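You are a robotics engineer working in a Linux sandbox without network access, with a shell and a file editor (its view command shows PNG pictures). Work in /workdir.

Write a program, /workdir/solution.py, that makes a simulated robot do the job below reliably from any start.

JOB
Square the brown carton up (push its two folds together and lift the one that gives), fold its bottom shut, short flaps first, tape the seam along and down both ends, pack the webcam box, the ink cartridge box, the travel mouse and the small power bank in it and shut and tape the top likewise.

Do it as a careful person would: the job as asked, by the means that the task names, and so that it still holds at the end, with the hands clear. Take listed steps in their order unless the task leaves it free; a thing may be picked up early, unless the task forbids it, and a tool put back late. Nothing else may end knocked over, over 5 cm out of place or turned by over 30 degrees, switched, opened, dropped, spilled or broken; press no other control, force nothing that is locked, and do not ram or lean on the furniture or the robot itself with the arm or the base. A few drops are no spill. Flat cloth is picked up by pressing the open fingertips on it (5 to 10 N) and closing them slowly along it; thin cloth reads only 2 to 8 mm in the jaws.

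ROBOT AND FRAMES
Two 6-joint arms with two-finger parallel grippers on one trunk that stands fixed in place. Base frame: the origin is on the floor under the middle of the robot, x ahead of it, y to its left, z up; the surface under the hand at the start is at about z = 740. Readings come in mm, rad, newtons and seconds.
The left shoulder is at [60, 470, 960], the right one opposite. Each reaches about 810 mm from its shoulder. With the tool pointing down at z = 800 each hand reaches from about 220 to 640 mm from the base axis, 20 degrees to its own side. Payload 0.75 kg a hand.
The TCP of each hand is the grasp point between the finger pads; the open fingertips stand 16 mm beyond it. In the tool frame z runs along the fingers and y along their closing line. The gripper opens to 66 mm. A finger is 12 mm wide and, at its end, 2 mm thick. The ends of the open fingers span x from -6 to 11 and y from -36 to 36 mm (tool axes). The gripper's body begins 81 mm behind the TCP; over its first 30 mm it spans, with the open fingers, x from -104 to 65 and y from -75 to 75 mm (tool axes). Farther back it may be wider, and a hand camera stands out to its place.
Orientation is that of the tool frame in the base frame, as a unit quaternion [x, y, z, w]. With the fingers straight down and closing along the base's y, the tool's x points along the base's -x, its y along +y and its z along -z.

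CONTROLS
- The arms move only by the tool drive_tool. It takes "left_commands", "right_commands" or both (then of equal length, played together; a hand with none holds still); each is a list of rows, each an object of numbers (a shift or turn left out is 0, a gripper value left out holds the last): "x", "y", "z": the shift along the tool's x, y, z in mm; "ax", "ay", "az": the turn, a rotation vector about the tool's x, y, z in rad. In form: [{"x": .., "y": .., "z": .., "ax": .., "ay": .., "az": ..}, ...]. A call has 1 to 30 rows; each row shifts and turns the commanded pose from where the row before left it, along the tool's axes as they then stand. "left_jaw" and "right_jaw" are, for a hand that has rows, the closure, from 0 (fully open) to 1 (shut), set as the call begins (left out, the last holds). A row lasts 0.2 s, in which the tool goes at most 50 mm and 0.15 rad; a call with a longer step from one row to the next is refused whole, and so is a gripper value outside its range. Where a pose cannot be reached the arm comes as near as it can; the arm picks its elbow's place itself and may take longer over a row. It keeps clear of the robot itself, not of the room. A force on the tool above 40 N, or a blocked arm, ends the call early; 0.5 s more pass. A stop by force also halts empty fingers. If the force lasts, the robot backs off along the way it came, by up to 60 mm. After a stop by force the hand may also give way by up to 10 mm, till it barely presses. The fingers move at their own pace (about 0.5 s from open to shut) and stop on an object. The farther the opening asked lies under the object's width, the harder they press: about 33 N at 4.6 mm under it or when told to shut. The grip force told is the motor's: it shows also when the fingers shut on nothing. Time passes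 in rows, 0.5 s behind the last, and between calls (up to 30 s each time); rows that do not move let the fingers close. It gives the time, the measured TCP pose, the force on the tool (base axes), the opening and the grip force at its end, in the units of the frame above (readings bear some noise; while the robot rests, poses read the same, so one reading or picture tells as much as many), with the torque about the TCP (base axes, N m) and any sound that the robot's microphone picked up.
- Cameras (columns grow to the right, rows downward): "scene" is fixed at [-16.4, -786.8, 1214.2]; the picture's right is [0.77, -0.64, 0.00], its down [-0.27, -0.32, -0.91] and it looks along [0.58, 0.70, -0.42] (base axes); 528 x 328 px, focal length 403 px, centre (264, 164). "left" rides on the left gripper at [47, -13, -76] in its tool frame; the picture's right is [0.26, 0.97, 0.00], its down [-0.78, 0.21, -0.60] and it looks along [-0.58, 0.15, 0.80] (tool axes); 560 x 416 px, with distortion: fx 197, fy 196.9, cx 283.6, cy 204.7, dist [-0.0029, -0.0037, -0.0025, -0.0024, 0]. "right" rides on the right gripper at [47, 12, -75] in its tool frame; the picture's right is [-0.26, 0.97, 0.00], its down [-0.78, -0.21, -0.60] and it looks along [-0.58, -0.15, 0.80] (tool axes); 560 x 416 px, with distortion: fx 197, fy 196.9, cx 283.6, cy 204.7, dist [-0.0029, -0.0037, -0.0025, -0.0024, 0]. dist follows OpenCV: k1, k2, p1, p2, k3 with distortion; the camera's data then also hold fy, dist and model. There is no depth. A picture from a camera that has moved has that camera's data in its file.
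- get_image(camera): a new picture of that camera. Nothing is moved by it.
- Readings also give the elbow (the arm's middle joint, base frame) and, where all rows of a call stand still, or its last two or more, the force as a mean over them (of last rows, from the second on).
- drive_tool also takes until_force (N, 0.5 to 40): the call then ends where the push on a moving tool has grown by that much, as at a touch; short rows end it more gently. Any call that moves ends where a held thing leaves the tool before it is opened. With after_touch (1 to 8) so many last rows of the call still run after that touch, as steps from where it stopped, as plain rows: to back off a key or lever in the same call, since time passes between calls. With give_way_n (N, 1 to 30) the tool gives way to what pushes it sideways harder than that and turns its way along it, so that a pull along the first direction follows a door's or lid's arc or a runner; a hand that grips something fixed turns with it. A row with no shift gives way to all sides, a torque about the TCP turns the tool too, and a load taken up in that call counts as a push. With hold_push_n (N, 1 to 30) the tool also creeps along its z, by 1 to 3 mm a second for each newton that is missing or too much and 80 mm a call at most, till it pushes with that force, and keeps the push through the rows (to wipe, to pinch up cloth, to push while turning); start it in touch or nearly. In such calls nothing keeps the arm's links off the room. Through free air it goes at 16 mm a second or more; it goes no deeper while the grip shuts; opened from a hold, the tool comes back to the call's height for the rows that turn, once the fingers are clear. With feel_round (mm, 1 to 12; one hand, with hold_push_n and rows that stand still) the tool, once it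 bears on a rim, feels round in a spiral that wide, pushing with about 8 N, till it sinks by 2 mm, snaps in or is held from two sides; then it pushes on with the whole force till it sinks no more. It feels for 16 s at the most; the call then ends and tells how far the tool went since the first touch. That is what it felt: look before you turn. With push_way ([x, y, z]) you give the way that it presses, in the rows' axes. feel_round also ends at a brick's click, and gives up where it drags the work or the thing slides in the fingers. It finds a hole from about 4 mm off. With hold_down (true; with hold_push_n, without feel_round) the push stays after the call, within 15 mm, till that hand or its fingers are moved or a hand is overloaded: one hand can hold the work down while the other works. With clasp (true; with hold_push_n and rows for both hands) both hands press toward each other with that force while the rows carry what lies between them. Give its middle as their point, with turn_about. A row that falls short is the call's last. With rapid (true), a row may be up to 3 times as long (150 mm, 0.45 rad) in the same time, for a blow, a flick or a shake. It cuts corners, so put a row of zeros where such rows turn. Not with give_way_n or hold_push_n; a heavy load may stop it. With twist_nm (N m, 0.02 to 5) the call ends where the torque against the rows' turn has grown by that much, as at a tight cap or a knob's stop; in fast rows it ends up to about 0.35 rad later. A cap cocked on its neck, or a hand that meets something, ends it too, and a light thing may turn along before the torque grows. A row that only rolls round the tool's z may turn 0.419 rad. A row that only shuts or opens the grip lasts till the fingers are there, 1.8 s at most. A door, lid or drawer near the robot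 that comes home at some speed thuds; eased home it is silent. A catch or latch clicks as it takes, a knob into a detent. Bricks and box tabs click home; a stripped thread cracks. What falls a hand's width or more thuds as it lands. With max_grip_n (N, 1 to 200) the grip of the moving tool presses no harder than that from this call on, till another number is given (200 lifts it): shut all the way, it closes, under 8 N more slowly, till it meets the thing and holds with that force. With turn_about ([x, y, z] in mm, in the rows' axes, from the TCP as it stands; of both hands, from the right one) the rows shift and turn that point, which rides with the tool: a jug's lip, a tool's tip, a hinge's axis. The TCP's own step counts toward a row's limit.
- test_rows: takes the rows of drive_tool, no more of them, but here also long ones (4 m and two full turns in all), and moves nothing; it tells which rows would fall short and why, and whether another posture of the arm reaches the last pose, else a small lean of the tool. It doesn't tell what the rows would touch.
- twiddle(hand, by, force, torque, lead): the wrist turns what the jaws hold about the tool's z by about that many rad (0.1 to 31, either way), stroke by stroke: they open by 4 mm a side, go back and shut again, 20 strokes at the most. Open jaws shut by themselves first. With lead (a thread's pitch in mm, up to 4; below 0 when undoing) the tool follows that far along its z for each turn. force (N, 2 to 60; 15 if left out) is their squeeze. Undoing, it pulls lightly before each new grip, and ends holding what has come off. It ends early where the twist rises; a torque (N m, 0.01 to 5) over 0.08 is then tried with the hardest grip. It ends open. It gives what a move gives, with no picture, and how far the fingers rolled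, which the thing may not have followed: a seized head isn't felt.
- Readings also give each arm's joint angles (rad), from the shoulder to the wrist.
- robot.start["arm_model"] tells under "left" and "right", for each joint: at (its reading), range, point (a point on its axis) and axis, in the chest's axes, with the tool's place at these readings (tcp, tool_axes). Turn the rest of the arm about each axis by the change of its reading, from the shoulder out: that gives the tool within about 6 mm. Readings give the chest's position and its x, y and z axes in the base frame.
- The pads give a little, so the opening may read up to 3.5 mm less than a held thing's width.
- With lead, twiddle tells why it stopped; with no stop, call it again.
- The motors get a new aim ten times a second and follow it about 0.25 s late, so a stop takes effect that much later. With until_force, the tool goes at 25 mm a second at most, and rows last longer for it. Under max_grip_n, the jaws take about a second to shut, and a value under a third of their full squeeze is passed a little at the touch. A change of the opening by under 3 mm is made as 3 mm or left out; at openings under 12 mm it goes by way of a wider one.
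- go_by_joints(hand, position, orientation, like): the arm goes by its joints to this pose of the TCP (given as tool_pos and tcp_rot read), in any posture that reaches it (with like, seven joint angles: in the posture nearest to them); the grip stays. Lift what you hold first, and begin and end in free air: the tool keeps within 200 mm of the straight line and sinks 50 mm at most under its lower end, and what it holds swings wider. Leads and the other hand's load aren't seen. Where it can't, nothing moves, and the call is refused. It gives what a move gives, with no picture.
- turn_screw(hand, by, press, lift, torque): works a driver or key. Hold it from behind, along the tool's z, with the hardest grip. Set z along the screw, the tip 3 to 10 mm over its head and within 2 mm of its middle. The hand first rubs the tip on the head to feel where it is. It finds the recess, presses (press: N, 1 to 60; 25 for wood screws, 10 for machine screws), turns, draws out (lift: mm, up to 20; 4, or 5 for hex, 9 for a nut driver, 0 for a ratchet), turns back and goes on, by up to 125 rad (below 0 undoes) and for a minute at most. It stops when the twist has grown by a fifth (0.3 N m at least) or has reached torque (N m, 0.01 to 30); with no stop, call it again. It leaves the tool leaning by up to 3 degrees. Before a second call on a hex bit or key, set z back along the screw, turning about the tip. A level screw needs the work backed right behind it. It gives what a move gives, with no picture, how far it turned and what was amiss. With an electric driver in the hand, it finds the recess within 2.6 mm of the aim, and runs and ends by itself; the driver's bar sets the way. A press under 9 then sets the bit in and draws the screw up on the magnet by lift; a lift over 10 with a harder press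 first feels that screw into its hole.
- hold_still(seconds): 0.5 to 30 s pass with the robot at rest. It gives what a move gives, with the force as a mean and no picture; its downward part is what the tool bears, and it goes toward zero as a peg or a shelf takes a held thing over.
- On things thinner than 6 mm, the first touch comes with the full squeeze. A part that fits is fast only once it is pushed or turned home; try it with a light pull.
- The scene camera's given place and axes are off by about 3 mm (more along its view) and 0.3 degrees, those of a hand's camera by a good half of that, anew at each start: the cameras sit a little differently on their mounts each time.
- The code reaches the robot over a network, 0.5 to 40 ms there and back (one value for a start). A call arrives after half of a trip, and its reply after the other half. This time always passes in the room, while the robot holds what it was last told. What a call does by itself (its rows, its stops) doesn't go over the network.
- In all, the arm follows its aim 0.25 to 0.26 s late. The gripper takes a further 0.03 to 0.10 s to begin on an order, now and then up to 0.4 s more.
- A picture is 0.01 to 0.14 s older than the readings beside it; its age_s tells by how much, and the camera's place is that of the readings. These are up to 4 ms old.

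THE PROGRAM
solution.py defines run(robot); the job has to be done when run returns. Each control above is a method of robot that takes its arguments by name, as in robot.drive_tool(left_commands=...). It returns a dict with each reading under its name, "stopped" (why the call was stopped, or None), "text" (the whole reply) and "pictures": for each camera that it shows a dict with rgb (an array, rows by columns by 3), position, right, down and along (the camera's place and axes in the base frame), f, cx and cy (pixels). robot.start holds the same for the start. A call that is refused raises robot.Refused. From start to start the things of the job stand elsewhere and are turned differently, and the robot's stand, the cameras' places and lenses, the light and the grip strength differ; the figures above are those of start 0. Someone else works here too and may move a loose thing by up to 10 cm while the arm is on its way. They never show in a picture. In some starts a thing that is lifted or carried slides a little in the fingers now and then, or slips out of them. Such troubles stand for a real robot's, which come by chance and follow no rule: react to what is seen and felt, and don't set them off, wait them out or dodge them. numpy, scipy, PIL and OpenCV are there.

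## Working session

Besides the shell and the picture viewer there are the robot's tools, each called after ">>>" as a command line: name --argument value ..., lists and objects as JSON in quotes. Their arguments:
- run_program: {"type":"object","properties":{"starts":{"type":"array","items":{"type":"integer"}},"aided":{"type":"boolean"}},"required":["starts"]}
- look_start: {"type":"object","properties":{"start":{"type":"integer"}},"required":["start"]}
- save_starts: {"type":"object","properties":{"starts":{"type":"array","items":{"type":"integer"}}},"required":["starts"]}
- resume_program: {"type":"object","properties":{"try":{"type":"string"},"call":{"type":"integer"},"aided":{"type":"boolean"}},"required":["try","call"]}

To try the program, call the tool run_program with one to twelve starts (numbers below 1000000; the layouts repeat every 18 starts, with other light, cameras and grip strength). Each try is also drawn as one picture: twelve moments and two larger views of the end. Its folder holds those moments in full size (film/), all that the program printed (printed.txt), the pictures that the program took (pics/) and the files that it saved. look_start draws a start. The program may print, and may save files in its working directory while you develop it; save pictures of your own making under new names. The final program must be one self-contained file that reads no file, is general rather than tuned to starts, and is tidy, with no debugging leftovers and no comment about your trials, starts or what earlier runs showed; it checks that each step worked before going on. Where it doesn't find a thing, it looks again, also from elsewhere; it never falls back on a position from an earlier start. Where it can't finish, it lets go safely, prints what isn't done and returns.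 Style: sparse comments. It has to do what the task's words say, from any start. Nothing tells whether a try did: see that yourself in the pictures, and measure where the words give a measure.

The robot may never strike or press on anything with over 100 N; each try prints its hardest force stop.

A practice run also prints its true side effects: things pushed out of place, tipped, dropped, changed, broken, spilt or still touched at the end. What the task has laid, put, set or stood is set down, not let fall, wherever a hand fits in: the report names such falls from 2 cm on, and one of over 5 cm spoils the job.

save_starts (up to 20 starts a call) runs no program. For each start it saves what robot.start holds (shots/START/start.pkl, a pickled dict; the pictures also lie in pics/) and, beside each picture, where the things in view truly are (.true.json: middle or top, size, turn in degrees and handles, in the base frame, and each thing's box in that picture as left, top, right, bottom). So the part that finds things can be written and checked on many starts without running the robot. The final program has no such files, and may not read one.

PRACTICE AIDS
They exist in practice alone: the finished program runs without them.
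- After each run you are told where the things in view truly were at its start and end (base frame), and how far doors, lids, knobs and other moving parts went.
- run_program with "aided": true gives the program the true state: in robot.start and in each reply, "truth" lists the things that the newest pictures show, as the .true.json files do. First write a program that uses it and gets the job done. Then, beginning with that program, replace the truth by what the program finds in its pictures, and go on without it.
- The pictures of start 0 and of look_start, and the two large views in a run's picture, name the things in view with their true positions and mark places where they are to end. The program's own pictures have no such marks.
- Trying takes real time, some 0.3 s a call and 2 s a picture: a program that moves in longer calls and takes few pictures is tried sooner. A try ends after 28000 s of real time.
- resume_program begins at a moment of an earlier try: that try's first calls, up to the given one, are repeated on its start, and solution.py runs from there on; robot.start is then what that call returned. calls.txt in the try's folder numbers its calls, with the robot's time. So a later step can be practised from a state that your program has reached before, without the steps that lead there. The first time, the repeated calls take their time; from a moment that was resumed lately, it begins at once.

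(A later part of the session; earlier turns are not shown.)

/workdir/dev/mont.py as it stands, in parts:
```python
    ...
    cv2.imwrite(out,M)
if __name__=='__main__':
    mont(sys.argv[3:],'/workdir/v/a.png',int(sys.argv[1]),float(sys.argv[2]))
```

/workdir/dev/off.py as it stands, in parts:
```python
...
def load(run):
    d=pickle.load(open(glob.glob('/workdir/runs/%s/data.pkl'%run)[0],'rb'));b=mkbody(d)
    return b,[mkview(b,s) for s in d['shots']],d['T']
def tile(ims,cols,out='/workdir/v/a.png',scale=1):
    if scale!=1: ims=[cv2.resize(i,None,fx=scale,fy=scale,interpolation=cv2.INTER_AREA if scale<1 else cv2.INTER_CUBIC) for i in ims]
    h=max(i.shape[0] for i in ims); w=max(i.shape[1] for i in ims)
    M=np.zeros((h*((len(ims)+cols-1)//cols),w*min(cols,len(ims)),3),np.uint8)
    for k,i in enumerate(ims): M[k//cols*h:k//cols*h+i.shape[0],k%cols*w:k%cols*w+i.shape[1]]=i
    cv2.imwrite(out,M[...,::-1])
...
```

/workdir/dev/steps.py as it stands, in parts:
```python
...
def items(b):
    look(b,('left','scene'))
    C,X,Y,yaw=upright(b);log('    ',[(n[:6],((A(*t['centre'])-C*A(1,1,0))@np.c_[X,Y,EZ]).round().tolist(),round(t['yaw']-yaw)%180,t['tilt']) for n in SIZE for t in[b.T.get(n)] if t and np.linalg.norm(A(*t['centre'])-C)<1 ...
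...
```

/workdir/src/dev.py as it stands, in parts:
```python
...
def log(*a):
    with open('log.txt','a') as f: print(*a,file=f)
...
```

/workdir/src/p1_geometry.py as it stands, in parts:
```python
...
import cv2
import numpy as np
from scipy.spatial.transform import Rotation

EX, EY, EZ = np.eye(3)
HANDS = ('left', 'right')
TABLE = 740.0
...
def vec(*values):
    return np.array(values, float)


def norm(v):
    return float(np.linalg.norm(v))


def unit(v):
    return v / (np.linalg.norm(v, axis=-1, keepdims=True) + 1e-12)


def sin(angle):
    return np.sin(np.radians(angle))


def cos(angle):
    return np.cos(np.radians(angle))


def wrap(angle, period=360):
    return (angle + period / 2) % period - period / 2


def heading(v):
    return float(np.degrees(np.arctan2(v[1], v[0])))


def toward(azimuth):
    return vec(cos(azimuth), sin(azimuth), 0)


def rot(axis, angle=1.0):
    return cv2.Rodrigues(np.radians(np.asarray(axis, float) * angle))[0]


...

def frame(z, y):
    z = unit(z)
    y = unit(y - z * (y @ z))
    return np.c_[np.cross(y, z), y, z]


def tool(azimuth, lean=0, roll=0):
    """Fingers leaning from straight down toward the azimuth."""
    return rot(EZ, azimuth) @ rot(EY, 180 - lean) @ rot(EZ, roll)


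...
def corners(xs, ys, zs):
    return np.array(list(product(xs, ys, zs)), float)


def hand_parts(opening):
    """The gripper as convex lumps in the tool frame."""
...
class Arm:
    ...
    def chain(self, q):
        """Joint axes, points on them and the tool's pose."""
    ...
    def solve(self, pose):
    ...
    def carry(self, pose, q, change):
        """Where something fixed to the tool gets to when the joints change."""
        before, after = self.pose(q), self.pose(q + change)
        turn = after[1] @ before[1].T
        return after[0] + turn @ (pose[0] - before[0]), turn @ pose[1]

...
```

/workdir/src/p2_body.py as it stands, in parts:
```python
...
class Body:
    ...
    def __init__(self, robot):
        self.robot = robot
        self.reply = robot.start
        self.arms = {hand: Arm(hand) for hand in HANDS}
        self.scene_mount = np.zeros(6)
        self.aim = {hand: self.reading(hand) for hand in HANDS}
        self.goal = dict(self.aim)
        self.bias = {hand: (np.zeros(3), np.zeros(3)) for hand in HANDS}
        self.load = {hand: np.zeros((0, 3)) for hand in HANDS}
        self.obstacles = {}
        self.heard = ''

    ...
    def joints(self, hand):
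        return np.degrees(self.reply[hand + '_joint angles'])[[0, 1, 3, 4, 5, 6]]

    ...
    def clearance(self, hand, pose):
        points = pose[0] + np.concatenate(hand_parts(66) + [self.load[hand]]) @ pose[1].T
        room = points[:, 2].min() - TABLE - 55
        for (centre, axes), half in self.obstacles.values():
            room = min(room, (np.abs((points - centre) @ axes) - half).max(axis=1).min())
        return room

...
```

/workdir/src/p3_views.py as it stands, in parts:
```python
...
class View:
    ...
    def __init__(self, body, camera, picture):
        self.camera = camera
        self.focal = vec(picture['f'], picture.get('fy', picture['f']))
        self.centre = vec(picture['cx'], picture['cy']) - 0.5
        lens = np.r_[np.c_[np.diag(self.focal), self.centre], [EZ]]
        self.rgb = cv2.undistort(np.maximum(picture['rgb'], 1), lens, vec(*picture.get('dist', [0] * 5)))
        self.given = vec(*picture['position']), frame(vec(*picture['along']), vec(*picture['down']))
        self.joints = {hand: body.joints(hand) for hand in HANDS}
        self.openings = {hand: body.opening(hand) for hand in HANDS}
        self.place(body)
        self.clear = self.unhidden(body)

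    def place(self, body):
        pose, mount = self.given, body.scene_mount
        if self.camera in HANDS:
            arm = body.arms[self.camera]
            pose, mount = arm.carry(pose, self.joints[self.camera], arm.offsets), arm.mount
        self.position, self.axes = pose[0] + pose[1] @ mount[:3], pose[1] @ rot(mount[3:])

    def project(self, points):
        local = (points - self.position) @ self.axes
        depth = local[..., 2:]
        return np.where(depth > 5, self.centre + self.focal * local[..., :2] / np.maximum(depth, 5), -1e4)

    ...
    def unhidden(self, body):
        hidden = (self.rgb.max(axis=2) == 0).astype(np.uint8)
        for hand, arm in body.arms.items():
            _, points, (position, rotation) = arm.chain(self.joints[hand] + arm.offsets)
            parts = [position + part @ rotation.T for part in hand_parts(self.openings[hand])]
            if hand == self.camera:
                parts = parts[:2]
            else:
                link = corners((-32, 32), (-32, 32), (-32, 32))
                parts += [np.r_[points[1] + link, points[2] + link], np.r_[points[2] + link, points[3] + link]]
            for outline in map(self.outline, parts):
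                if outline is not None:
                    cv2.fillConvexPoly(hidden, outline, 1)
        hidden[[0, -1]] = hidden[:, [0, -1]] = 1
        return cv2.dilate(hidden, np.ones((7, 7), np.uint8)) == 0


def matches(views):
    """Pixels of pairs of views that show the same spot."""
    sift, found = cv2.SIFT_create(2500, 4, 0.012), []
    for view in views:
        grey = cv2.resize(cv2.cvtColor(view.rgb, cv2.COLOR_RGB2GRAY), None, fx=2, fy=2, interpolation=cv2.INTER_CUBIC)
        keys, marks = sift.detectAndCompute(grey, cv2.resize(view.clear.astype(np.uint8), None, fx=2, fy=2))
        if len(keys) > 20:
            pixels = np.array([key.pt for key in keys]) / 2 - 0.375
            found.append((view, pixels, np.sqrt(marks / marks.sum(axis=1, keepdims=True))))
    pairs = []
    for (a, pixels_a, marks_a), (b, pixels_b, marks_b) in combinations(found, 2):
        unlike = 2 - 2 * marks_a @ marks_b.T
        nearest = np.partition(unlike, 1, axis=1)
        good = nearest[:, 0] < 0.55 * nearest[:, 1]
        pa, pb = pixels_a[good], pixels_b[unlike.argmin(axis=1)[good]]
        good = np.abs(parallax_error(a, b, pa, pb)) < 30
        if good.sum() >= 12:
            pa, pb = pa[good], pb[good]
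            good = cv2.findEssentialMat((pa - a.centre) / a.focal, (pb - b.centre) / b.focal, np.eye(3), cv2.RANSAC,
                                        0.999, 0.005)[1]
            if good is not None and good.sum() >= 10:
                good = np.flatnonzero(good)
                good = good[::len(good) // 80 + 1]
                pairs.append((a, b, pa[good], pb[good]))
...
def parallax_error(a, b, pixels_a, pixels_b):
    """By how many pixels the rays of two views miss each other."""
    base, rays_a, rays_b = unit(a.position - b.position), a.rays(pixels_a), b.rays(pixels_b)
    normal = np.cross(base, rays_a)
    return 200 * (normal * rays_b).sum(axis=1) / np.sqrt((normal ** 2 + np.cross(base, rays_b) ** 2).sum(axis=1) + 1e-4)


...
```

View /workdir/v/a.png

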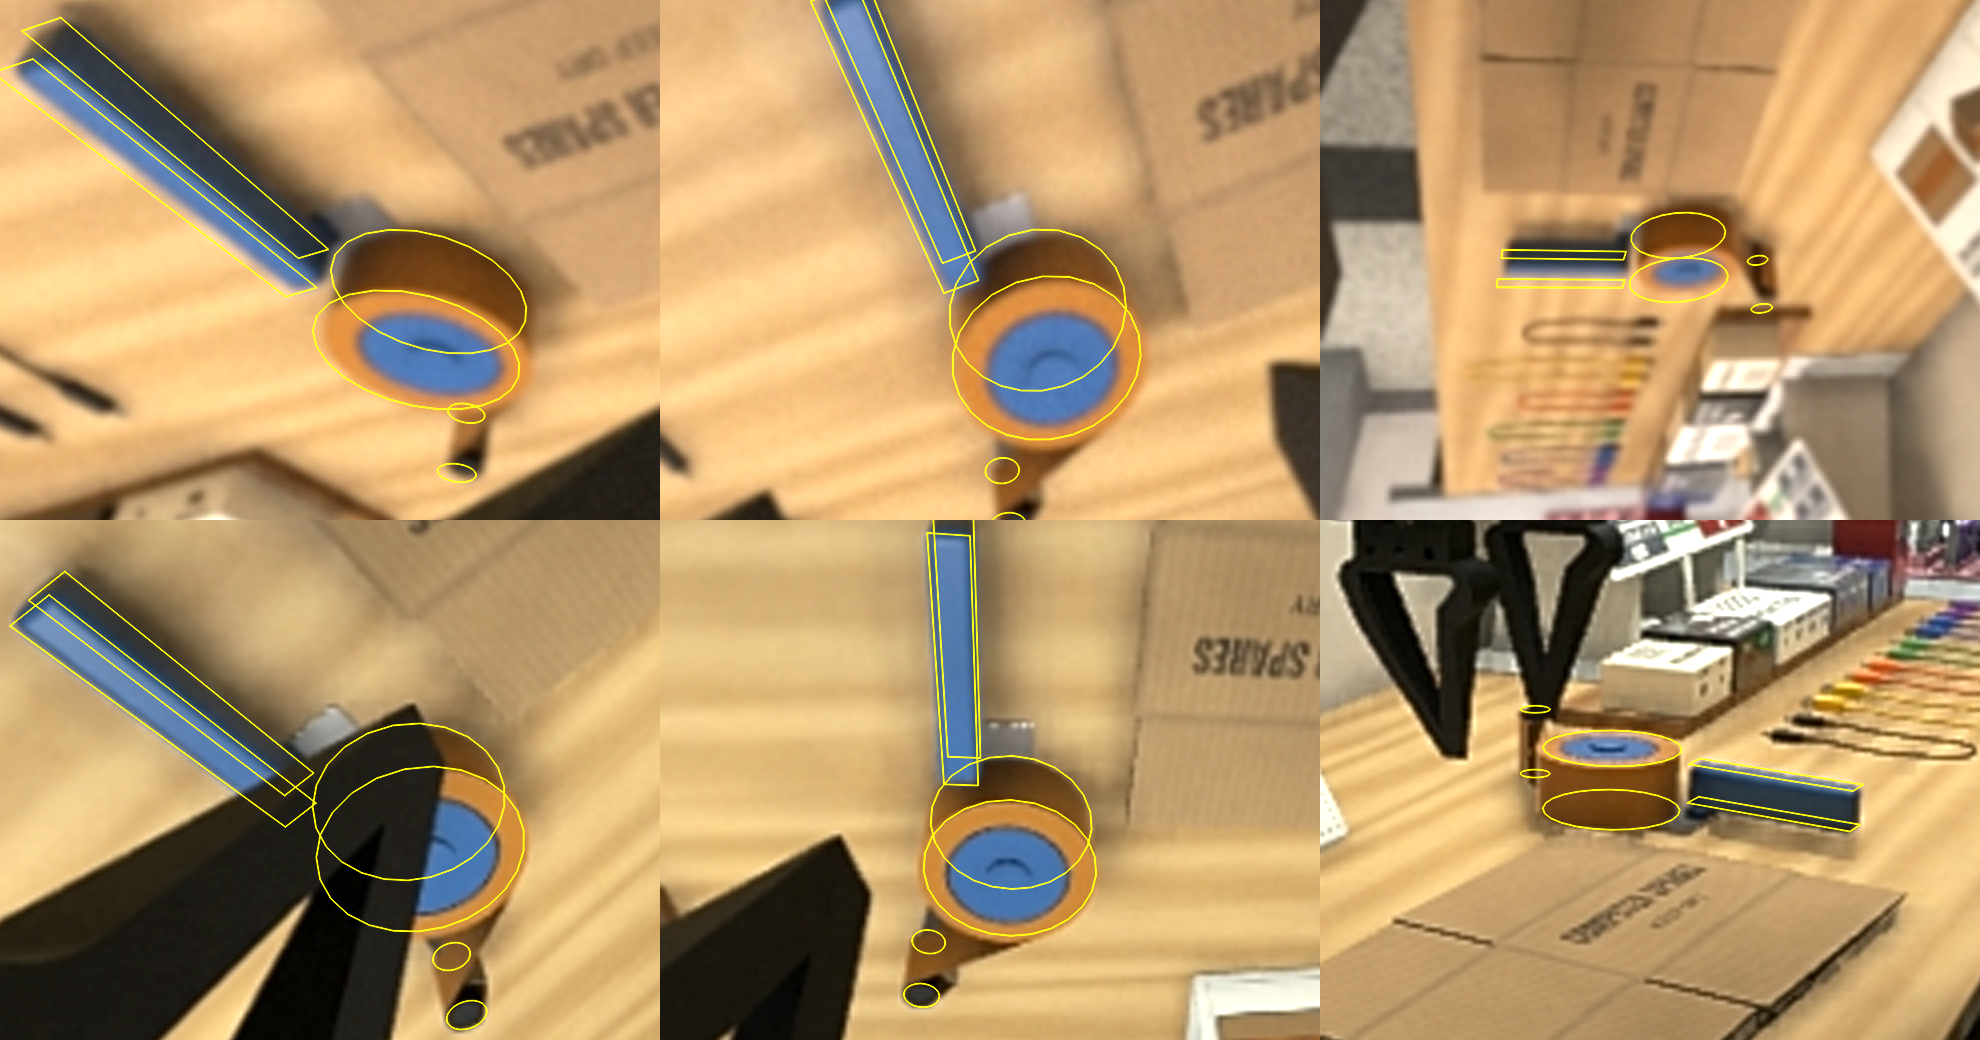

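```bash
cd /workdir; python - <<'EOF'
import re
p='src/p1_geometry.py';s=open(p).read()
s=s.replace("import numpy as np\n","import numpy as np\nfrom scipy.spatial import ConvexHull\n")
s=s.replace("def frame(z, y):","""def placed(points, pose):
    return pose[0] + points @ pose[1].T


def frame(z, y):""")
open(p,'w').write(s)
p='src/p2_body.py';s=open(p).read()
s=s.replace("        self.scene_mount = np.zeros(6)\n","        self.scene_mount = np.zeros(6)\n        self.gains = {camera: np.ones(3) for camera in HANDS + ('scene',)}\n")
s=s.replace("points = pose[0] + np.concatenate(hand_parts(66) + [self.load[hand]]) @ pose[1].T","points = placed(np.concatenate(hand_parts(66) + [self.load[hand]]), pose)")
open(p,'w').write(s)
p='src/p3_views.py';s=open(p).read()
s=s.replace("""        self.place(body)
        self.clear = self.unhidden(body)
""","""        self.gain = body.gains[camera]
        self.place(body)
        self.clear = self.unhidden(body)
        self.blurred = {}
""")
s=s.replace("""            _, points, (position, rotation) = arm.chain(self.joints[hand] + arm.offsets)
            parts = [position + part @ rotation.T for part in hand_parts(self.openings[hand])]
""","""            _, points, pose = arm.chain(self.joints[hand] + arm.offsets)
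            parts = [placed(part, pose) for part in hand_parts(self.openings[hand])]
""")
s=s.replace("""        return cv2.dilate(hidden, np.ones((7, 7), np.uint8)) == 0
""","""        return cv2.dilate(hidden, np.ones((7, 7), np.uint8)) == 0

    def read(self, image, points):
        \"\"\"The values of an image of this view at a table of points.\"\"\"
        return cv2.remap(image.astype(np.float32, copy=False), self.project(points).astype(np.float32), None,
                         cv2.INTER_LINEAR)

    def shades(self):
        return np.log(cv2.GaussianBlur(self.rgb * self.gain, None, 0.8) + 6).astype(np.float32)

    def edges(self, blur):
        \"\"\"Thin edges as vectors at twice their normal's angle, spread over some pixels.\"\"\"
        if not self.blurred:
            channels = self.shades() @ vec((0.3, 0.5, 0.2), (1.5, 0, -1.5), (1, -2, 1)).T
            dy, dx = np.gradient(channels, axis=(0, 1))
            field = ((dx + 1j * dy) ** 2).sum(axis=2)
            power, across = np.abs(field).astype(np.float32), np.exp(0.5j * np.angle(field))
            grid = np.dstack(np.meshgrid(*map(np.arange, power.shape[::-1])))
            beside = [cv2.remap(power, (grid + side * np.dstack([across.real, across.imag])).astype(np.float32), None,
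                                cv2.INTER_LINEAR) for side in (1, -1)]
            field *= self.clear * (power >= np.maximum(*beside)) / (power + 0.022 ** 2)
            self.blurred[0] = np.dstack([field.real, field.imag]).astype(np.float32)
        if blur not in self.blurred:
            self.blurred[blur] = cv2.GaussianBlur(self.blurred[0], None, blur) * np.float32(2.5 * blur)
        return self.blurred[blur]
""")
open(p,'w').write(s)
EOF
cat > src/p4_shapes.py <<'EOF'


# ---------------------------------------------------------------- shapes and their fitting

class Lump:
    """A convex solid."""

    def __init__(self, points):
        hull = ConvexHull(points)
        face, corner = np.nonzero(hull.neighbors > np.arange(len(hull.neighbors))[:, None])
        self.points, self.planes, self.sides = points, hull.equations, (face, hull.neighbors[face, corner])
        self.ends = points[hull.simplices[face[:, None], (corner[:, None] + [1, 2]) % 3]]
        self.sharp = (self.planes[self.sides[0], :3] * self.planes[self.sides[1], :3]).sum(axis=1) < 0.5

    def lines(self, eye):
        facing = self.planes @ np.r_[eye, 1] > 0
        a, b = facing[self.sides[0]], facing[self.sides[1]]
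        return self.ends[(a != b) | (a & self.sharp)]

    def hides(self, points, eye):
        height = points @ self.planes[:, :3].T + self.planes[:, 3] + 0.2
        slope = (eye - points) @ self.planes[:, :3].T
        crossing = -height / np.where(np.abs(slope) < 1e-9, 1e-9, slope)
        return np.where(slope < 0, crossing, 0.008).max(axis=1) < np.where(slope < 0, 1, crossing).min(axis=1)


def sheet(*quad):
    quad = vec(*quad)
    half = 0.5 * unit(np.cross(quad[1] - quad[0], quad[3] - quad[0]))
    return Lump(np.r_[quad + half, quad - half])


def drum(x, y, radius, heights):
    return Lump(vec(*(vec(x, y, z) + radius * toward(angle) for z in heights for angle in range(0, 360, 12))))


def trace(view, lumps, pose, screens=()):
    """Points on the edges that the view would see, and the vectors that its edge field should have there."""
    eye = (view.position - pose[0]) @ pose[1]
    lines = np.concatenate([lump.lines(eye) for lump in lumps])
    pixels = view.project(placed(lines, pose))
    run = (pixels[:, 1] - pixels[:, 0]) @ [1, 1j]
    length = np.where((np.abs(pixels) < 2000).all(axis=(1, 2)), np.abs(run), 0)
    marks, reach = np.arange(0, length.sum(), 2.5), np.cumsum(length)
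    line = np.searchsorted(reach, marks, 'right').clip(0, len(lines) - 1)
    share = ((reach[line] - marks) / length[line])[:, None]
    points = share * lines[line, 0] + (1 - share) * lines[line, 1]
    for lump in list(lumps) + list(screens):
        seen = ~lump.hides(points, eye)
        points, line = points[seen], line[seen]
    points = placed(points, pose)
    pixels = view.project(points).round().astype(int)
    kept = np.flatnonzero((pixels >= 0).all(axis=1) & (pixels < view.clear.shape[::-1]).all(axis=1))
    kept = kept[view.clear[pixels[kept, 1], pixels[kept, 0]]]
    kept = kept[np.unique(pixels[kept] // 3 @ [1, 1000], return_index=True)[1]]
    normal = -(run[line[kept]] / length[line[kept]]) ** 2
    return points[kept], np.c_[normal.real, normal.imag]


def support(views, lumps, pose, moves=np.zeros((1, 6)), grain=2.0, screens=()):
    """How well the edges show after each move (shift and turn), and how many points tell."""
    turns = Rotation.from_rotvec(moves[:, 3:], degrees=True).as_matrix()
    total, count = np.zeros(len(moves)), 0
    for view in views:
        points, normals = trace(view, lumps, pose, screens)
        if len(points) < 5:
            continue
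        every = len(points) * len(moves) // 150000 + 1
        blur = np.clip(grain * view.focal[0] / norm(points.mean(axis=0) - view.position), 1.1, 8)
        tried = (points[::every] - pose[0]) @ turns.transpose(0, 2, 1) + (pose[0] + moves[:, None, :3])
        field = view.read(view.edges(1.1 * 1.5 ** np.round(np.log(blur / 1.1) / np.log(1.5))), tried)
        total += len(points) * (field * normals[::every]).sum(axis=2).clip(-0.3, 0.9).mean(axis=1)
        count += len(points)
    return total / (count + 10), count


def fit(views, lumps, pose, freedom, screens=()):
    """Moves the shape within its freedom (rows of greatest shift and turn) to where its edges show best."""
    size = np.concatenate([lump.points for lump in lumps]).std(axis=0).max()
    reach = np.linalg.norm(freedom * np.repeat([1, np.radians(1.5 * size)], 3), axis=1)
    dice = np.random.default_rng(0)

    def best(pose, grain, span, number):
        shares = np.minimum(1, span / reach)
        count = int(np.clip(np.prod(np.maximum(1, 2.4 * shares * reach / grain)), 250, 25000))
        moves = np.r_[np.zeros((1, len(reach))), dice.uniform(-1, 1, (count, len(reach)))] * shares
        scores = support(views, lumps, pose, moves @ freedom, grain, screens)[0]
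        for _ in range(number):
            move = moves[scores.argmax()]
            scores[(np.abs(moves - move) * reach).max(axis=1) < 2.5 * grain] = -1
            move = move @ freedom
            yield pose[0] + move[:3], rot(move[3:]) @ pose[1]

    coarse, found = np.clip(reach.max() / 5, 2.5, 9), []
    for guess in best(pose, coarse, reach.max(), 1 + int(min(reach.max() / 12, 5))):
        for grain, span in ((0.6 * coarse, 1.5 * coarse), (2, coarse), (1, 2.5)):
            guess = next(best(guess, grain, span, 1))
        found.append((guess, support(views, lumps, guess, screens=screens)[0][0]))
    return max(found, key=lambda result: result[1])


def sliding(shift, turn):
    return np.diag(vec(shift, shift, 0, 0, 0, turn))[[0, 1, 5]]


def carton_shape(shear=90, top=(0, 0, 0, 0), bottom=(0, 0, 0, 0)):
    """Walls, top flaps and bottom flaps, each in the order -x, +x, +y, -y; the top is at +z."""
    lean, half = 75 * cos(shear), 75 * sin(shear) + 2
    posts = vec((-111 + lean, -half, 0), (-111 - lean, half, 0), (111 - lean, half, 0), (111 + lean, -half, 0))
    walls = [(posts[0], posts[1], 47), (posts[2], posts[3], 47), (posts[1], posts[2], 50.5), (posts[3], posts[0], 50.5)]
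    lumps = [sheet(a - height * EZ, b - height * EZ, b + height * EZ, a + height * EZ) for a, b, height in walls]
    for end, angles in ((EZ, top), (-EZ, bottom)):
        for (a, b, height), angle in zip(walls, angles):
            along = unit(b - a)
            out = 75.5 * (cos(angle) * end + sin(angle) * np.cross(along, EZ))
            a, b = a + 3 * along + height * end, b - 3 * along + height * end
            lumps.append(sheet(a, b, b + out, a + out))
    return lumps


def lying(spot, yaw, shear=90):
    """The pose of a carton whose +y wall lies on the table with its middle at the spot."""
    along = toward(yaw)
    return (vec(*spot[:2], TABLE + 3.7 + 75 * sin(shear)) + 75 * cos(shear) * along,
            np.c_[along, -EZ, np.cross(EZ, along)])


def item_shape(name):
    length, width, height = ITEMS[name][:3]
    if name != 'mouse':
        return [Lump(corners((-length / 2, length / 2), (-width / 2, width / 2), (0, height)))]
    return [Lump(vec(*(vec(0, 0, 13) + (cos(rise) * toward(angle) + sin(rise) * EZ)
                       * (length / 2, width / 2, height - 13 if rise > 0 else 13)
                       for rise in (-50, -20, 0, 20, 40, 60, 80) for angle in range(0, 360, 15))))]


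ITEMS = {'ink': (90, 36, 48, 'purple'), 'webcam': (85, 52, 50, 'green'), 'mouse': (94, 55, 33, 'red'),
         'bank': (98, 44, 23, 'white')}
ROLLER, HUB = vec(236.5, -33, 0), vec(130, 28, 0)
GUN = [Lump(corners((-55, 75), (-9.5, 9.5), (-15, 15))), drum(*HUB[:2], 52, (-24, 24)), drum(*HUB[:2], 36, (-25, 25)),
       drum(*ROLLER[:2], 12, (-26, 26))]


# ---------------------------------------------------------------- finding things

WOOD = vec(165, 128, 83)


def coloured(shades, colour):
    red, green, blue = np.moveaxis(shades, -1, 0)
    return {'green': lambda: (green - red > 0.12) & (green - blue > 0.02),
            'purple': lambda: (blue - green > 0.12) & (red - green > 0.03),
            'red': lambda: (red - green > 0.65) & (green - blue < 0.35),
            'blue': lambda: (blue - red > 0.3) & (green > red),
            'orange': lambda: (red - green > 0.36) & (green - blue > 0.52),
            'white': lambda: (np.abs(red - blue - 0.1) < 0.2) & (np.abs(red - green) < 0.18) & (green > 4.6),
            'wood': lambda: (np.abs(red - blue - 0.65) < 0.22) & (np.abs(red - green - 0.24) < 0.1) & (green > 4.2)}[colour]()


class Plan:
    """The table from above, as a grid."""

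    CELL = 4.0

    def __init__(self, xs=(140, 860), ys=(-900, 640)):
        self.x, self.y = np.arange(*xs, self.CELL), np.arange(*ys, self.CELL)
        self.points = np.stack(np.meshgrid(self.x, self.y, [TABLE], indexing='ij'), axis=-1)[:, :, 0]

    def paint(self, views, image_of, height=0):
        """The mean of what the views show at a height over the table; steep, near views count most."""
        total, weights = 0, 1e-9
        for view in views:
            points = self.points + height * EZ
            rays = view.position - points
            weight = (rays[..., 2] ** 2 * view.focal[0] / (rays ** 2).sum(axis=2) ** 1.5) ** 2
            weight = weight * (view.read(view.clear, points) > 0.99)
            total, weights = total + weight * view.read(image_of(view), points), weights + weight
        return total / (weights + 2e-4)

    def share(self, views, colour, height=0):
        return self.paint(views, lambda view: coloured(view.shades(), colour), height)

    def spots(self, views, colour, height, radius, allowed=True):
        """Middles of patches of a colour, the plainest first."""
        share = self.share(views, colour, height)
        strength = allowed * (cv2.GaussianBlur(share, None, 0.5 * radius / self.CELL)
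                              - cv2.GaussianBlur(share, None, 2.5 * radius / self.CELL))
        for _ in range(3):
            spot, value = self.points.reshape(-1, 3)[strength.argmax()], strength.max()
            if value > 0.06:
                yield spot, value
            strength[np.linalg.norm(self.points - spot, axis=2) < 2.5 * radius] = 0


def balance(body, views):
    """Sets the cameras' gains so that the table has the same colour in all of them."""
    patch = corners(range(330, 560, 10), range(-560, 100, 10), (TABLE,))[None]
    for camera, gain in body.gains.items():
        colours = np.concatenate([view.read(view.rgb, patch)[view.read(view.clear, patch) > 0.99]
                                  for view in views if view.camera == camera] + [WOOD[None]])
        colours = colours[np.abs(np.log((colours[:, 0] + 1) / (colours[:, 2] + 1)) - 0.68) < 0.25]
        gain[:] = WOOD / np.median(colours[colours[:, 0] >= np.median(colours[:, 0])], axis=0)


def sharpest(views, point, number):
    """The views that have the point and its surroundings largest."""
    ring = point + corners((-60, 0, 60), (-60, 0, 60), (0,))[None]
    return sorted(views, key=lambda view: -view.read(view.clear, ring).mean() * view.focal[0]
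                  * (view.position - point)[2] / norm(view.position - point) ** 2)[:number]


def find_item(views, name, plan, allowed=True):
    """The pose of an item's foot, or None."""
    shape, found = item_shape(name), [(0, None)]
    for spot, strength in plan.spots(views, ITEMS[name][3], 0.8 * ITEMS[name][2], 24, allowed):
        near = sharpest(views, spot, 5)
        poses = [(spot, rot(EZ, yaw)) for yaw in range(0, 180, 15)]
        shifts = np.c_[corners(range(-16, 17, 4), range(-16, 17, 4), (0,)), np.zeros((81, 3))]
        poses.sort(key=lambda pose: -support(near, shape, pose, shifts, 4)[0].max())
        for pose in poses[:2]:
            pose, quality = fit(near, shape, pose, sliding(18, 14))
            found.append((quality * strength ** 0.5 * (quality > 0.25), pose))
    return max(found, key=lambda result: result[0])[1]


def find_flat_carton(views):
    shape, found = carton_shape(2), []
    near = sharpest(views, vec(420, -230, TABLE), 7)
    for yaw in range(-130, -49, 20):
        pose = lying((420, -170), yaw, 2)
        found.append(fit(near, shape, pose, sliding(1, 12) * (170, 230, 0, 0, 0, 1)))
    pose = max(found, key=lambda result: result[1])[0]
    return fit(sharpest(views, pose[0], 8), shape, pose, sliding(8, 3))


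def find_gun(views, plan):
    found = [(None, 0)]
    for spot, _ in plan.spots(views, 'blue', 54, 30, plan.points[..., 1] < -200):
        near = sharpest(views, spot, 6)
        poses = [(spot + 29 * EZ - rot(EZ, yaw) @ HUB, rot(EZ, yaw)) for yaw in range(-70, 71, 4)]
        pose = max(poses, key=lambda pose: support(near, GUN, pose, grain=6)[0][0])
        found.append(fit(near, GUN, pose, sliding(15, 6)))
    return max(found, key=lambda result: result[1])
EOF
cat > dev/t5.py <<'EOF'
exec(open('/workdir/dev/off.py').read())
NM={'ink':'ink cartridge box','webcam':'webcam box','mouse':'travel mouse','bank':'small power bank'}
for s in map(int,sys.argv[1:]):
    b,V,T=load('05[67]_start%d'%s);balance(b,V);plan=Plan();t=time.time();o=[]
    for n,k in NM.items():
        p=find_item(V,n,plan,(plan.points[...,1]>-250)&(plan.points[...,1]<T['folded red t-shirt']['centre'][1]-140))
        if p is None: o.append(n+' NONE');continue
        tt=T[k];o.append('%s %s %.0f q%.2f'%(n[0],(p[0]-tt['centre'])[:2].round().astype(int),wrap(heading(p[1][:,0])-tt['yaw']-90*(n=='mouse'),180),support(sharpest(V,p[0],5),item_shape(n),p)[0][0]))
    t1=time.time()
    p,q=find_flat_carton(V);tt=T['brown carton'];o.append('C %s %.1f q%.2f'%((p[0]-75*p[1][:,0]-tt['centre'])[:2].round().astype(int),wrap(heading(p[1][:,0])-tt['yaw']),q));t2=time.time()
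    p,q=find_gun(V,plan);tt=T['blue tape gun'];o.append('G %s %.1f q%.2f'%((p[0]-tt['handles'][0])[:2].round().astype(int),wrap(heading(p[1][:,0])-tt['yaw']),q))
    print(s,' | '.join(o),'%.0f %.0f %.0f'%(t1-t,t2-t1,time.time()-t2),flush=True)
EOF
export OMP_NUM_THREADS=1 OPENBLAS_NUM_THREADS=1; (python dev/t5.py 0 1 2 > v/o1.txt 2>&1 &  python dev/t5.py 3 4 5 > v/o2.txt 2>&1; wait); cat v/o1.txt v/o2.txt
```

```text
0 i [-1  7] 1 q0.60 | w [-1  9] 1 q0.63 | m [ 0 -1] -2 q0.60 | b [-1  7] 1 q0.63 | C [2 2] 0.2 q0.46 | G [3 4] -1.1 q0.47 3 10 1
1 i [ 5 -3] 2 q0.66 | w [ 5 -3] 0 q0.57 | m [ 2 -2] -2 q0.66 | b [ 4 -3] -1 q0.58 | C [ 4 -1] -0.5 q0.53 | G [1 1] -1.6 q0.66 3 10 2
2 i [-1 -6] 0 q0.40 | w [0 0] -0 q0.62 | m [0 1] -2 q0.65 | b [0 1] -1 q0.63 | C [4 1] -0.5 q0.44 | G [0 2] -0.7 q0.61 4 10 1
3 i [ 1 -2] 1 q0.62 | w [ 2 -1] -1 q0.49 | m [-3 -7] -0 q0.74 | b [ 0 -1] -1 q0.51 | C [-2 -4] -0.7 q0.52 | G [-8  0] -1.8 q0.63 3 11 1
4 i [ 2 -3] -1 q0.62 | w [ 6 -4] -0 q0.54 | m [-1 -2] -3 q0.61 | b [ 0 -1] -1 q0.61 | C [ 1 -3] -0.0 q0.45 | G [-4 -3] -0.4 q0.64 3 10 2
5 i [-4  3] 0 q0.72 | w [-2  3] 0 q0.65 | m [-2  4] 1 q0.57 | b [-3  1] -1 q0.57 | C [0 2] 0.2 q0.46 | G [-1  2] 0.5 q0.67 3 11 1
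```

```bash
cd /workdir; cat > dev/t6.py <<'EOF'
exec(open('/workdir/dev/off.py').read())
NM={'ink':'ink cartridge box','webcam':'webcam box','mouse':'travel mouse','bank':'small power bank'}
def things(T):
    o=[(item_shape(n),(vec(*T[k]['centre'][:2],740),rot(EZ,T[k]['yaw']))) for n,k in NM.items() if n!='mouse']
    c=T['brown carton'];o.append((carton_shape(2),lying(c['centre'],c['yaw'],2)))
    g=T['blue tape gun'];o.append((GUN,(vec(*g['handles'][0]),rot(EZ,g['yaw']))))
    return o
def measure(v,l,pose,rng):
    P,N=trace(v,l,pose)
    if len(P)<15: return None
    P,N=P[::2],N[::2]
    a=np.arctan2(N[:,1],N[:,0])/2;n=np.c_[np.cos(a),np.sin(a)];p=v.project(P);s=np.arange(-rng,rng+.01,.25)
    r=(cv2.remap(v.edges(1.1),(p[:,None]+s[None,:,None]*n[:,None]).astype(np.float32),None,cv2.INTER_LINEAR)*N[:,None]).sum(2)
    k=r.argmax(1);ok=(r.max(1)>.35)&(k>0)&(k<len(s)-1)
    return (P[ok]-pose[0])@pose[1],(p+s[k,None]*n)[ok],n[ok]
def torque(arm,q):
    ax,pt,(p,R)=arm.chain(q);m=[(0.8,(pt[1]+pt[2])/2,2),(0.7,(pt[2]+pt[3])/2,4),(0.9,p-110*R[:,2]-15*R[:,0],6)];t=np.zeros(6)
    for w,c,n in m: t[:n]+=(np.cross(ax,c-pt)@vec(0,0,-9.81*w)/1000)[:n]
    return t
def recal(b,V,TH,pairs,free,grav=False,we=1):
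    spread=np.r_[np.tile([1,.6,.6,2.5,1,2.5,2,2,4,.2,.2,.2],2),3,3,6,.3,.3,.3];L,R=b.arms.values()
    x=np.r_[np.r_[L.offsets,L.mount,R.offsets,R.mount,b.scene_mount]/spread,np.zeros(3*len(TH)*free+4*grav)]
    def poses(x): return [(p[0]+vec(*d[:2],0)*20,rot(EZ,d[2]*5)@p[1]) for (l,p),d in zip(TH,x[30:30+3*len(TH)].reshape(-1,3))] if free else [p for l,p in TH]
    tq={id(v):torque(b.arms[v.camera],v.joints[v.camera]) for v in V if v.camera!='scene'}
    def setx(x):
        L.offsets,L.mount,R.offsets,R.mount,b.scene_mount=(x[:30]*spread).reshape(5,6)
        for v in V:
            if grav and v.camera!='scene':
                a=b.arms[v.camera];o=a.offsets;a.offsets=o+tq[id(v)]*np.r_[0,x[-4:]*[.2,.2,1,1],0];v.place(b);a.offsets=o
            else: v.place(b)
    for rng in(5,3,2.5):
        setx(x);M=[(v,i,m) for v in V for i,((l,_),p) in enumerate(zip(TH,poses(x))) for m in[measure(v,l,p,rng)] if m is not None]
        def err(x):
            setx(x);P=poses(x)
            return np.concatenate([parallax_error(*p) for p in pairs]+[((v.project(placed(m[0],P[i]))-m[1])*m[2]).sum(1)*.5*we for v,i,m in M])
        for _ in range(3):
            e=err(x);J=np.array([(err(x+.01*s)-e)/.01 for s in np.eye(len(x))]).T;W=J.T/(1+(e/.4)**2)/.64
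            x=x-np.linalg.solve(W@J+np.eye(len(x)),W@e+x)
    e=err(x);n=sum(len(p[2]) for p in pairs)
    tips=[]
    for a,P in((L,(vec(400,0,850),tool(-90,30))),(L,(vec(450,250,770),tool(-30,10))),(R,(vec(400,-100,850),tool(60,30)))):
        q=a.solve(P);o=a.offsets+(torque(a,q)*np.r_[0,x[-4:]*[.2,.2,1,1],0] if grav else 0);tips.append(a.carry(P,q,o)[0]-P[0])
    return np.array(tips),np.median(np.abs(e[:n])),np.median(np.abs(e[n:]))*2,x,poses(x)
if __name__=='__main__':
  for s in map(int,sys.argv[1:]):
    b,V,T=load('05[67]_start%d'%s);balance(b,V);pairs=matches(V);TH=things(T)
    t0=[]
    for a,P in((b.arms['left'],(vec(400,0,850),tool(-90,30))),(b.arms['left'],(vec(450,250,770),tool(-30,10))),(b.arms['right'],(vec(400,-100,850),tool(60,30)))): t0.append(a.carry(P,a.solve(P),a.offsets)[0]-P[0])
    e0=np.median(np.abs(np.concatenate([parallax_error(*p) for p in pairs])))
    r2=recal(b,V,TH,pairs,True);r1=recal(b,V,TH,pairs,False);mt=b.arms['left'].mount[:3],b.arms['right'].mount[:3];r3=recal(b,V,TH,pairs,False,True)
    print(s,'epi',(np.array(t0)-r1[0]).ravel().round(),'free',(r2[0]-r1[0]).ravel().round(),'grav',(r3[0]-r1[0]).ravel().round(),r3[3][-4:]*[.2,.2,1,1]*10,'res %.3f %.3f/%.2f %.3f/%.2f %.3f/%.2f'%(e0,*r2[1:3],*r1[1:3],*r3[1:3]),*mt,flush=True)
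EOF
export OMP_NUM_THREADS=1 OPENBLAS_NUM_THREADS=1; time (python dev/t6.py 0 1 2 6 > v/o1.txt 2>&1 &  python dev/t6.py 3 4 5 7 > v/o2.txt 2>&1; wait); cat v/o1.txt v/o2.txt
```

```text
0 epi [ 3.  4. -1. -0.  4. -1. -0.  2. -1.] free [ 2.  3.  0.  0.  3.  0. -1.  4. -0.] grav [-1.  0. -1. -2.  1. -1. -1. -1. -1.] [ 0.2 -2.3 -1.5  1. ] res 0.172 0.181/0.76 0.230/0.87 0.219/0.94 [-1.8  1.   3.4] [ 2.2 -1.7 -5.6]
1 epi [ 2. -1.  0.  2. -1.  0.  2. -1.  2.] free [ 1. -1.  0.  2. -1. -0.  2. -1.  1.] grav [-0.  1. -1. -1.  1. -0. -1. -1. -0.] [ 0.3 -0.1  2.1 -1.2] res 0.162 0.167/0.75 0.189/0.80 0.167/0.77 [ 0.4 -0.9 -0.2] [ 0.5 -1.3  0.1]
2 epi [0. 0. 1. 0. 0. 0. 0. 0. 1.] free [-0.  0.  0. -0.  0.  0. -1.  0.  0.] grav [-0.  0. -0. -0.  0. -0. -0. -0. -0.] [ 0.1 -0.3  0.3 -0.1] res 0.157 0.159/0.79 0.167/0.87 0.164/0.86 [1.3 0.6 1.7] [ 2.   0.1 -2.9]
6 epi [ 0. -2. -2.  2. -2. -2.  3. -4. -1.] free [ 0. -3. -1.  2. -2. -1.  2. -3.  0.] grav [-1.  1.  0. -0.  0.  1. -1.  0.  1.] [ 0.4  1.4 -1.5 -2.7] res 0.152 0.159/0.73 0.182/0.86 0.175/0.77 [ 0.9 -1.5 -0.6] [-0.3  2.1  1.8]
3 epi [-0. -1. -1.  1. -1. -1.  1. -3.  1.] free [ 0. -1. -1.  1. -1. -1.  1. -2.  0.] grav [ 0. -0. -0.  1. -1.  0.  1.  1.  0.] [-0.1  1.4 -0.6 -3. ] res 0.179 0.189/0.73 0.191/0.79 0.193/0.80 [-1.7  0.1 -1.3] [-0.6  1.5  7.6]
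4 epi [-0. -2.  2.  1. -2.  1.  2. -1.  1.] free [ 0. -1.  0.  1. -1. -0.  2. -2. -0.] grav [-0.  0.  0. -0.  0.  0. -0. -0.  0.] [0.1 0.  2.  1.8] res 0.157 0.166/0.71 0.172/0.78 0.163/0.75 [-1.9 -0.4 -1.1] [-1.6  1.2  0.5]
5 epi [-1.  1.  1. -2.  1.  1. -2.  1.  1.] free [-1.  2.  1. -2.  1.  1. -1.  1. -0.] grav [ 0. -1.  1.  1. -1.  0.  1. -0.  0.] [-0.3 -0.  -0.2  1.7] res 0.157 0.158/0.70 0.186/0.91 0.182/0.85 [-1.2  3.7  2.6] [-0.8  0.3 -3.8]
7 epi [ 1.  0.  0.  1.  1.  0.  2. -0. -0.] free [1. 0. 0. 1. 0. 0. 1. 0. 0.] grav [-0. -0. -0. -0. -0. -0. -0. -0. -0.] [ 0.1 -0.1  0.1 -1.2] res 0.150 0.157/0.77 0.159/0.79 0.161/0.78 [0.4 0.3 2. ] [ 1.5  0.3 -3.7]
real	1m45.003s
user	3m17.530s
sys	0m7.248s
```

```bash
cd /workdir
cut -c1-210 runs/024_start17/log.txt | head -60; grep -l "pop" runs/*/log.txt | tr '\n' ' '
```

```text
  >> pop 36 wall 9.8 9.8 B [0.0, -0.0, 0.1, 0.0] T [0.0, -0.0, 0.1, 0.0] [378.0, -15.0, 742.0] -89.0 0
  >> 20 wall 10.5 10.5 B [0.0, -0.0, 0.1, 0.0] T [0.0, -0.0, 0.1, 0.0] [378.0, -14.0, 745.0] -89.0 2
  >> 35 wall 27.7 27.7 B [0.0, -0.0, 0.1, 0.0] T [0.0, -0.0, 0.1, 0.0] [380.0, -12.0, 742.0] -89.0 0
  >> 50 wall 42.0 42.0 B [0.0, -0.0, 0.1, 0.0] T [0.0, -0.0, 0.1, 0.0] [380.0, -12.0, 742.0] -89.0 0
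  >> 65 wall 58.2 58.2 B [0.0, -0.0, 0.1, 0.0] T [0.0, -0.0, 0.1, 0.0] [381.0, -12.0, 742.0] -89.0 0
  >> 78 wall 74.0 74.0 B [0.0, -0.0, 0.1, 0.0] T [0.0, -0.0, 0.1, 0.0] [381.0, -12.0, 743.0] -89.0 1
  >> 90 wall 86.7 86.7 B [0.0, -0.0, 0.1, 0.0] T [0.0, -0.0, 0.1, 0.0] [381.0, -12.0, 743.0] -89.0 1
  >> press wall 88.4 88.4 B [0.0, -0.0, 0.1, 0.0] T [0.0, -0.0, 0.1, 0.0] [381.0, -12.0, 743.0] -89.0 1
l t 87.0 cmd [384.  -24.6 884.5] err [ 6.4 -3.7 29.4] [-1.7 -2.3  0.1] F [0.7, 0.2, 16.6] op 0.0 q [52 37 67 17 54 47]
  >> press wall 86.6 86.6 B [0.0, -0.0, 0.1, 0.0] T [0.0, -0.0, 0.2, 0.0] [380.0, -12.0, 742.0] -89.0 0
r t 89.0 cmd [ 390.1 -202.5  961.8] err [-2.3  1.  -0.9] [0.5 0.2 0. ] F [5.6, 2.4, -2.6] op 0.0 q [ 25  10 103  37  65 -94]
  >> right off wall 85.1 85.1 B [0.0, -0.0, 0.1, 0.0] T [0.0, -0.0, 0.2, 0.0] [380.0, -12.0, 742.0] -89.0 0
l t 90.4 cmd [383.5   3.7 881.8] err [  6.  -10.9  32.1] [-2.6 -2.8  0.1] F [2.7, -7.2, 15.8] op 0.0 q [51 33 75 19 50 44]
  >> 105 wall 94.8 94.8 B [0.0, -0.0, 0.1, 0.0] T [0.0, -0.0, 0.2, 0.0] [380.0, -12.0, 742.0] -89.0 0
l t 92.0 cmd [382.9  39.9 872.1] err [ 6.3 -8.3 33. ] [-2.4 -2.6 -0.1] F [-0.5, 0.2, 19.8] op 0.0 q [48 28 85 21 46 38]
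  >> 120 wall 110.2 110.2 B [0.0, -0.0, 0.1, 0.0] T [0.0, -0.0, 0.2, 0.0] [380.0, -12.0, 742.0] -89.0 0
l t 93.7 cmd [382.2  76.4 848.8] err [ 8.1 -9.  22.3] [-1.8 -2.5  0.1] F [5.3, -6.6, 11.3] op 0.0 q [45 27 94 25 40 30]
  >> 138 wall 135.0 135.0 B [0.0, -0.0, 0.1, 0.0] T [0.0, -0.0, 0.2, 0.0] [383.0, -36.0, 747.0] -89.0 3
  >> wait wall 135.0 135.0 B [0.0, -0.0, 0.1, 0.0] T [0.0, -0.0, 0.2, 0.0] [383.0, -36.0, 747.0] -89.0 3
l t 97.0 cmd [382.9  39.9 876.8] err [8.  5.8 7.8] [ 0.7 -1.2  0.4] F [-6.7, 10.7, 2.2] op 0.0 q [47 29 86 20 47 38]
  >> 120 wall 127.0 127.0 B [0.0, -0.0, 0.1, 0.0] T [0.0, -0.0, 0.2, 0.0] [384.0, -38.0, 742.0] -89.0 0
l t 98.6 cmd [383.5   3.7 891.8] err [9.5 6.2 9.8] [ 0.4 -1.4  0.5] F [-8.0, 10.6, 3.1] op 0.0 q [49 33 76 17 52 44]
  >> 105 wall 114.3 114.3 B [0.0, -0.0, 0.1, 0.0] T [0.0, -0.0, 0.2, 0.0] [385.0, -46.0, 742.0] -89.0 0
l t 100.1 cmd [384.2 -35.1 896.9] err [ 9.6  4.  16.4] [-0.4 -1.9  0.6] F [-5.9, 11.2, 5.7] op 0.0 q [52 38 64 15 56 49]
  >> 90 wall 97.8 97.8 B [0.0, -0.0, 0.1, 0.0] T [0.0, -0.0, 0.2, 0.0] [385.0, -46.0, 742.0] -89.0 0
l t 101.1 cmd [384.2 -35.1 960.9] err [  4.7   6.  -12.6] [ 2.3 -0.1  0.3] F [0.5, -0.3, -4.5] op 0.0 q [52 38 56 14 66 52]
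  >> off wall 86.1 86.1 B [0.0, -0.0, 0.1, 0.0] T [0.0, -0.0, 0.2, 0.0] [385.0, -46.0, 742.0] -89.0 0
  >> wait wall 84.9 84.9 B [0.0, -0.0, 0.1, 0.0] T [0.0, -0.0, 0.2, 0.0] [385.0, -46.0, 742.0] -89.0 0
runs/017_start17/log.txt runs/018_start17/log.txt runs/024_start17/log.txt 
```

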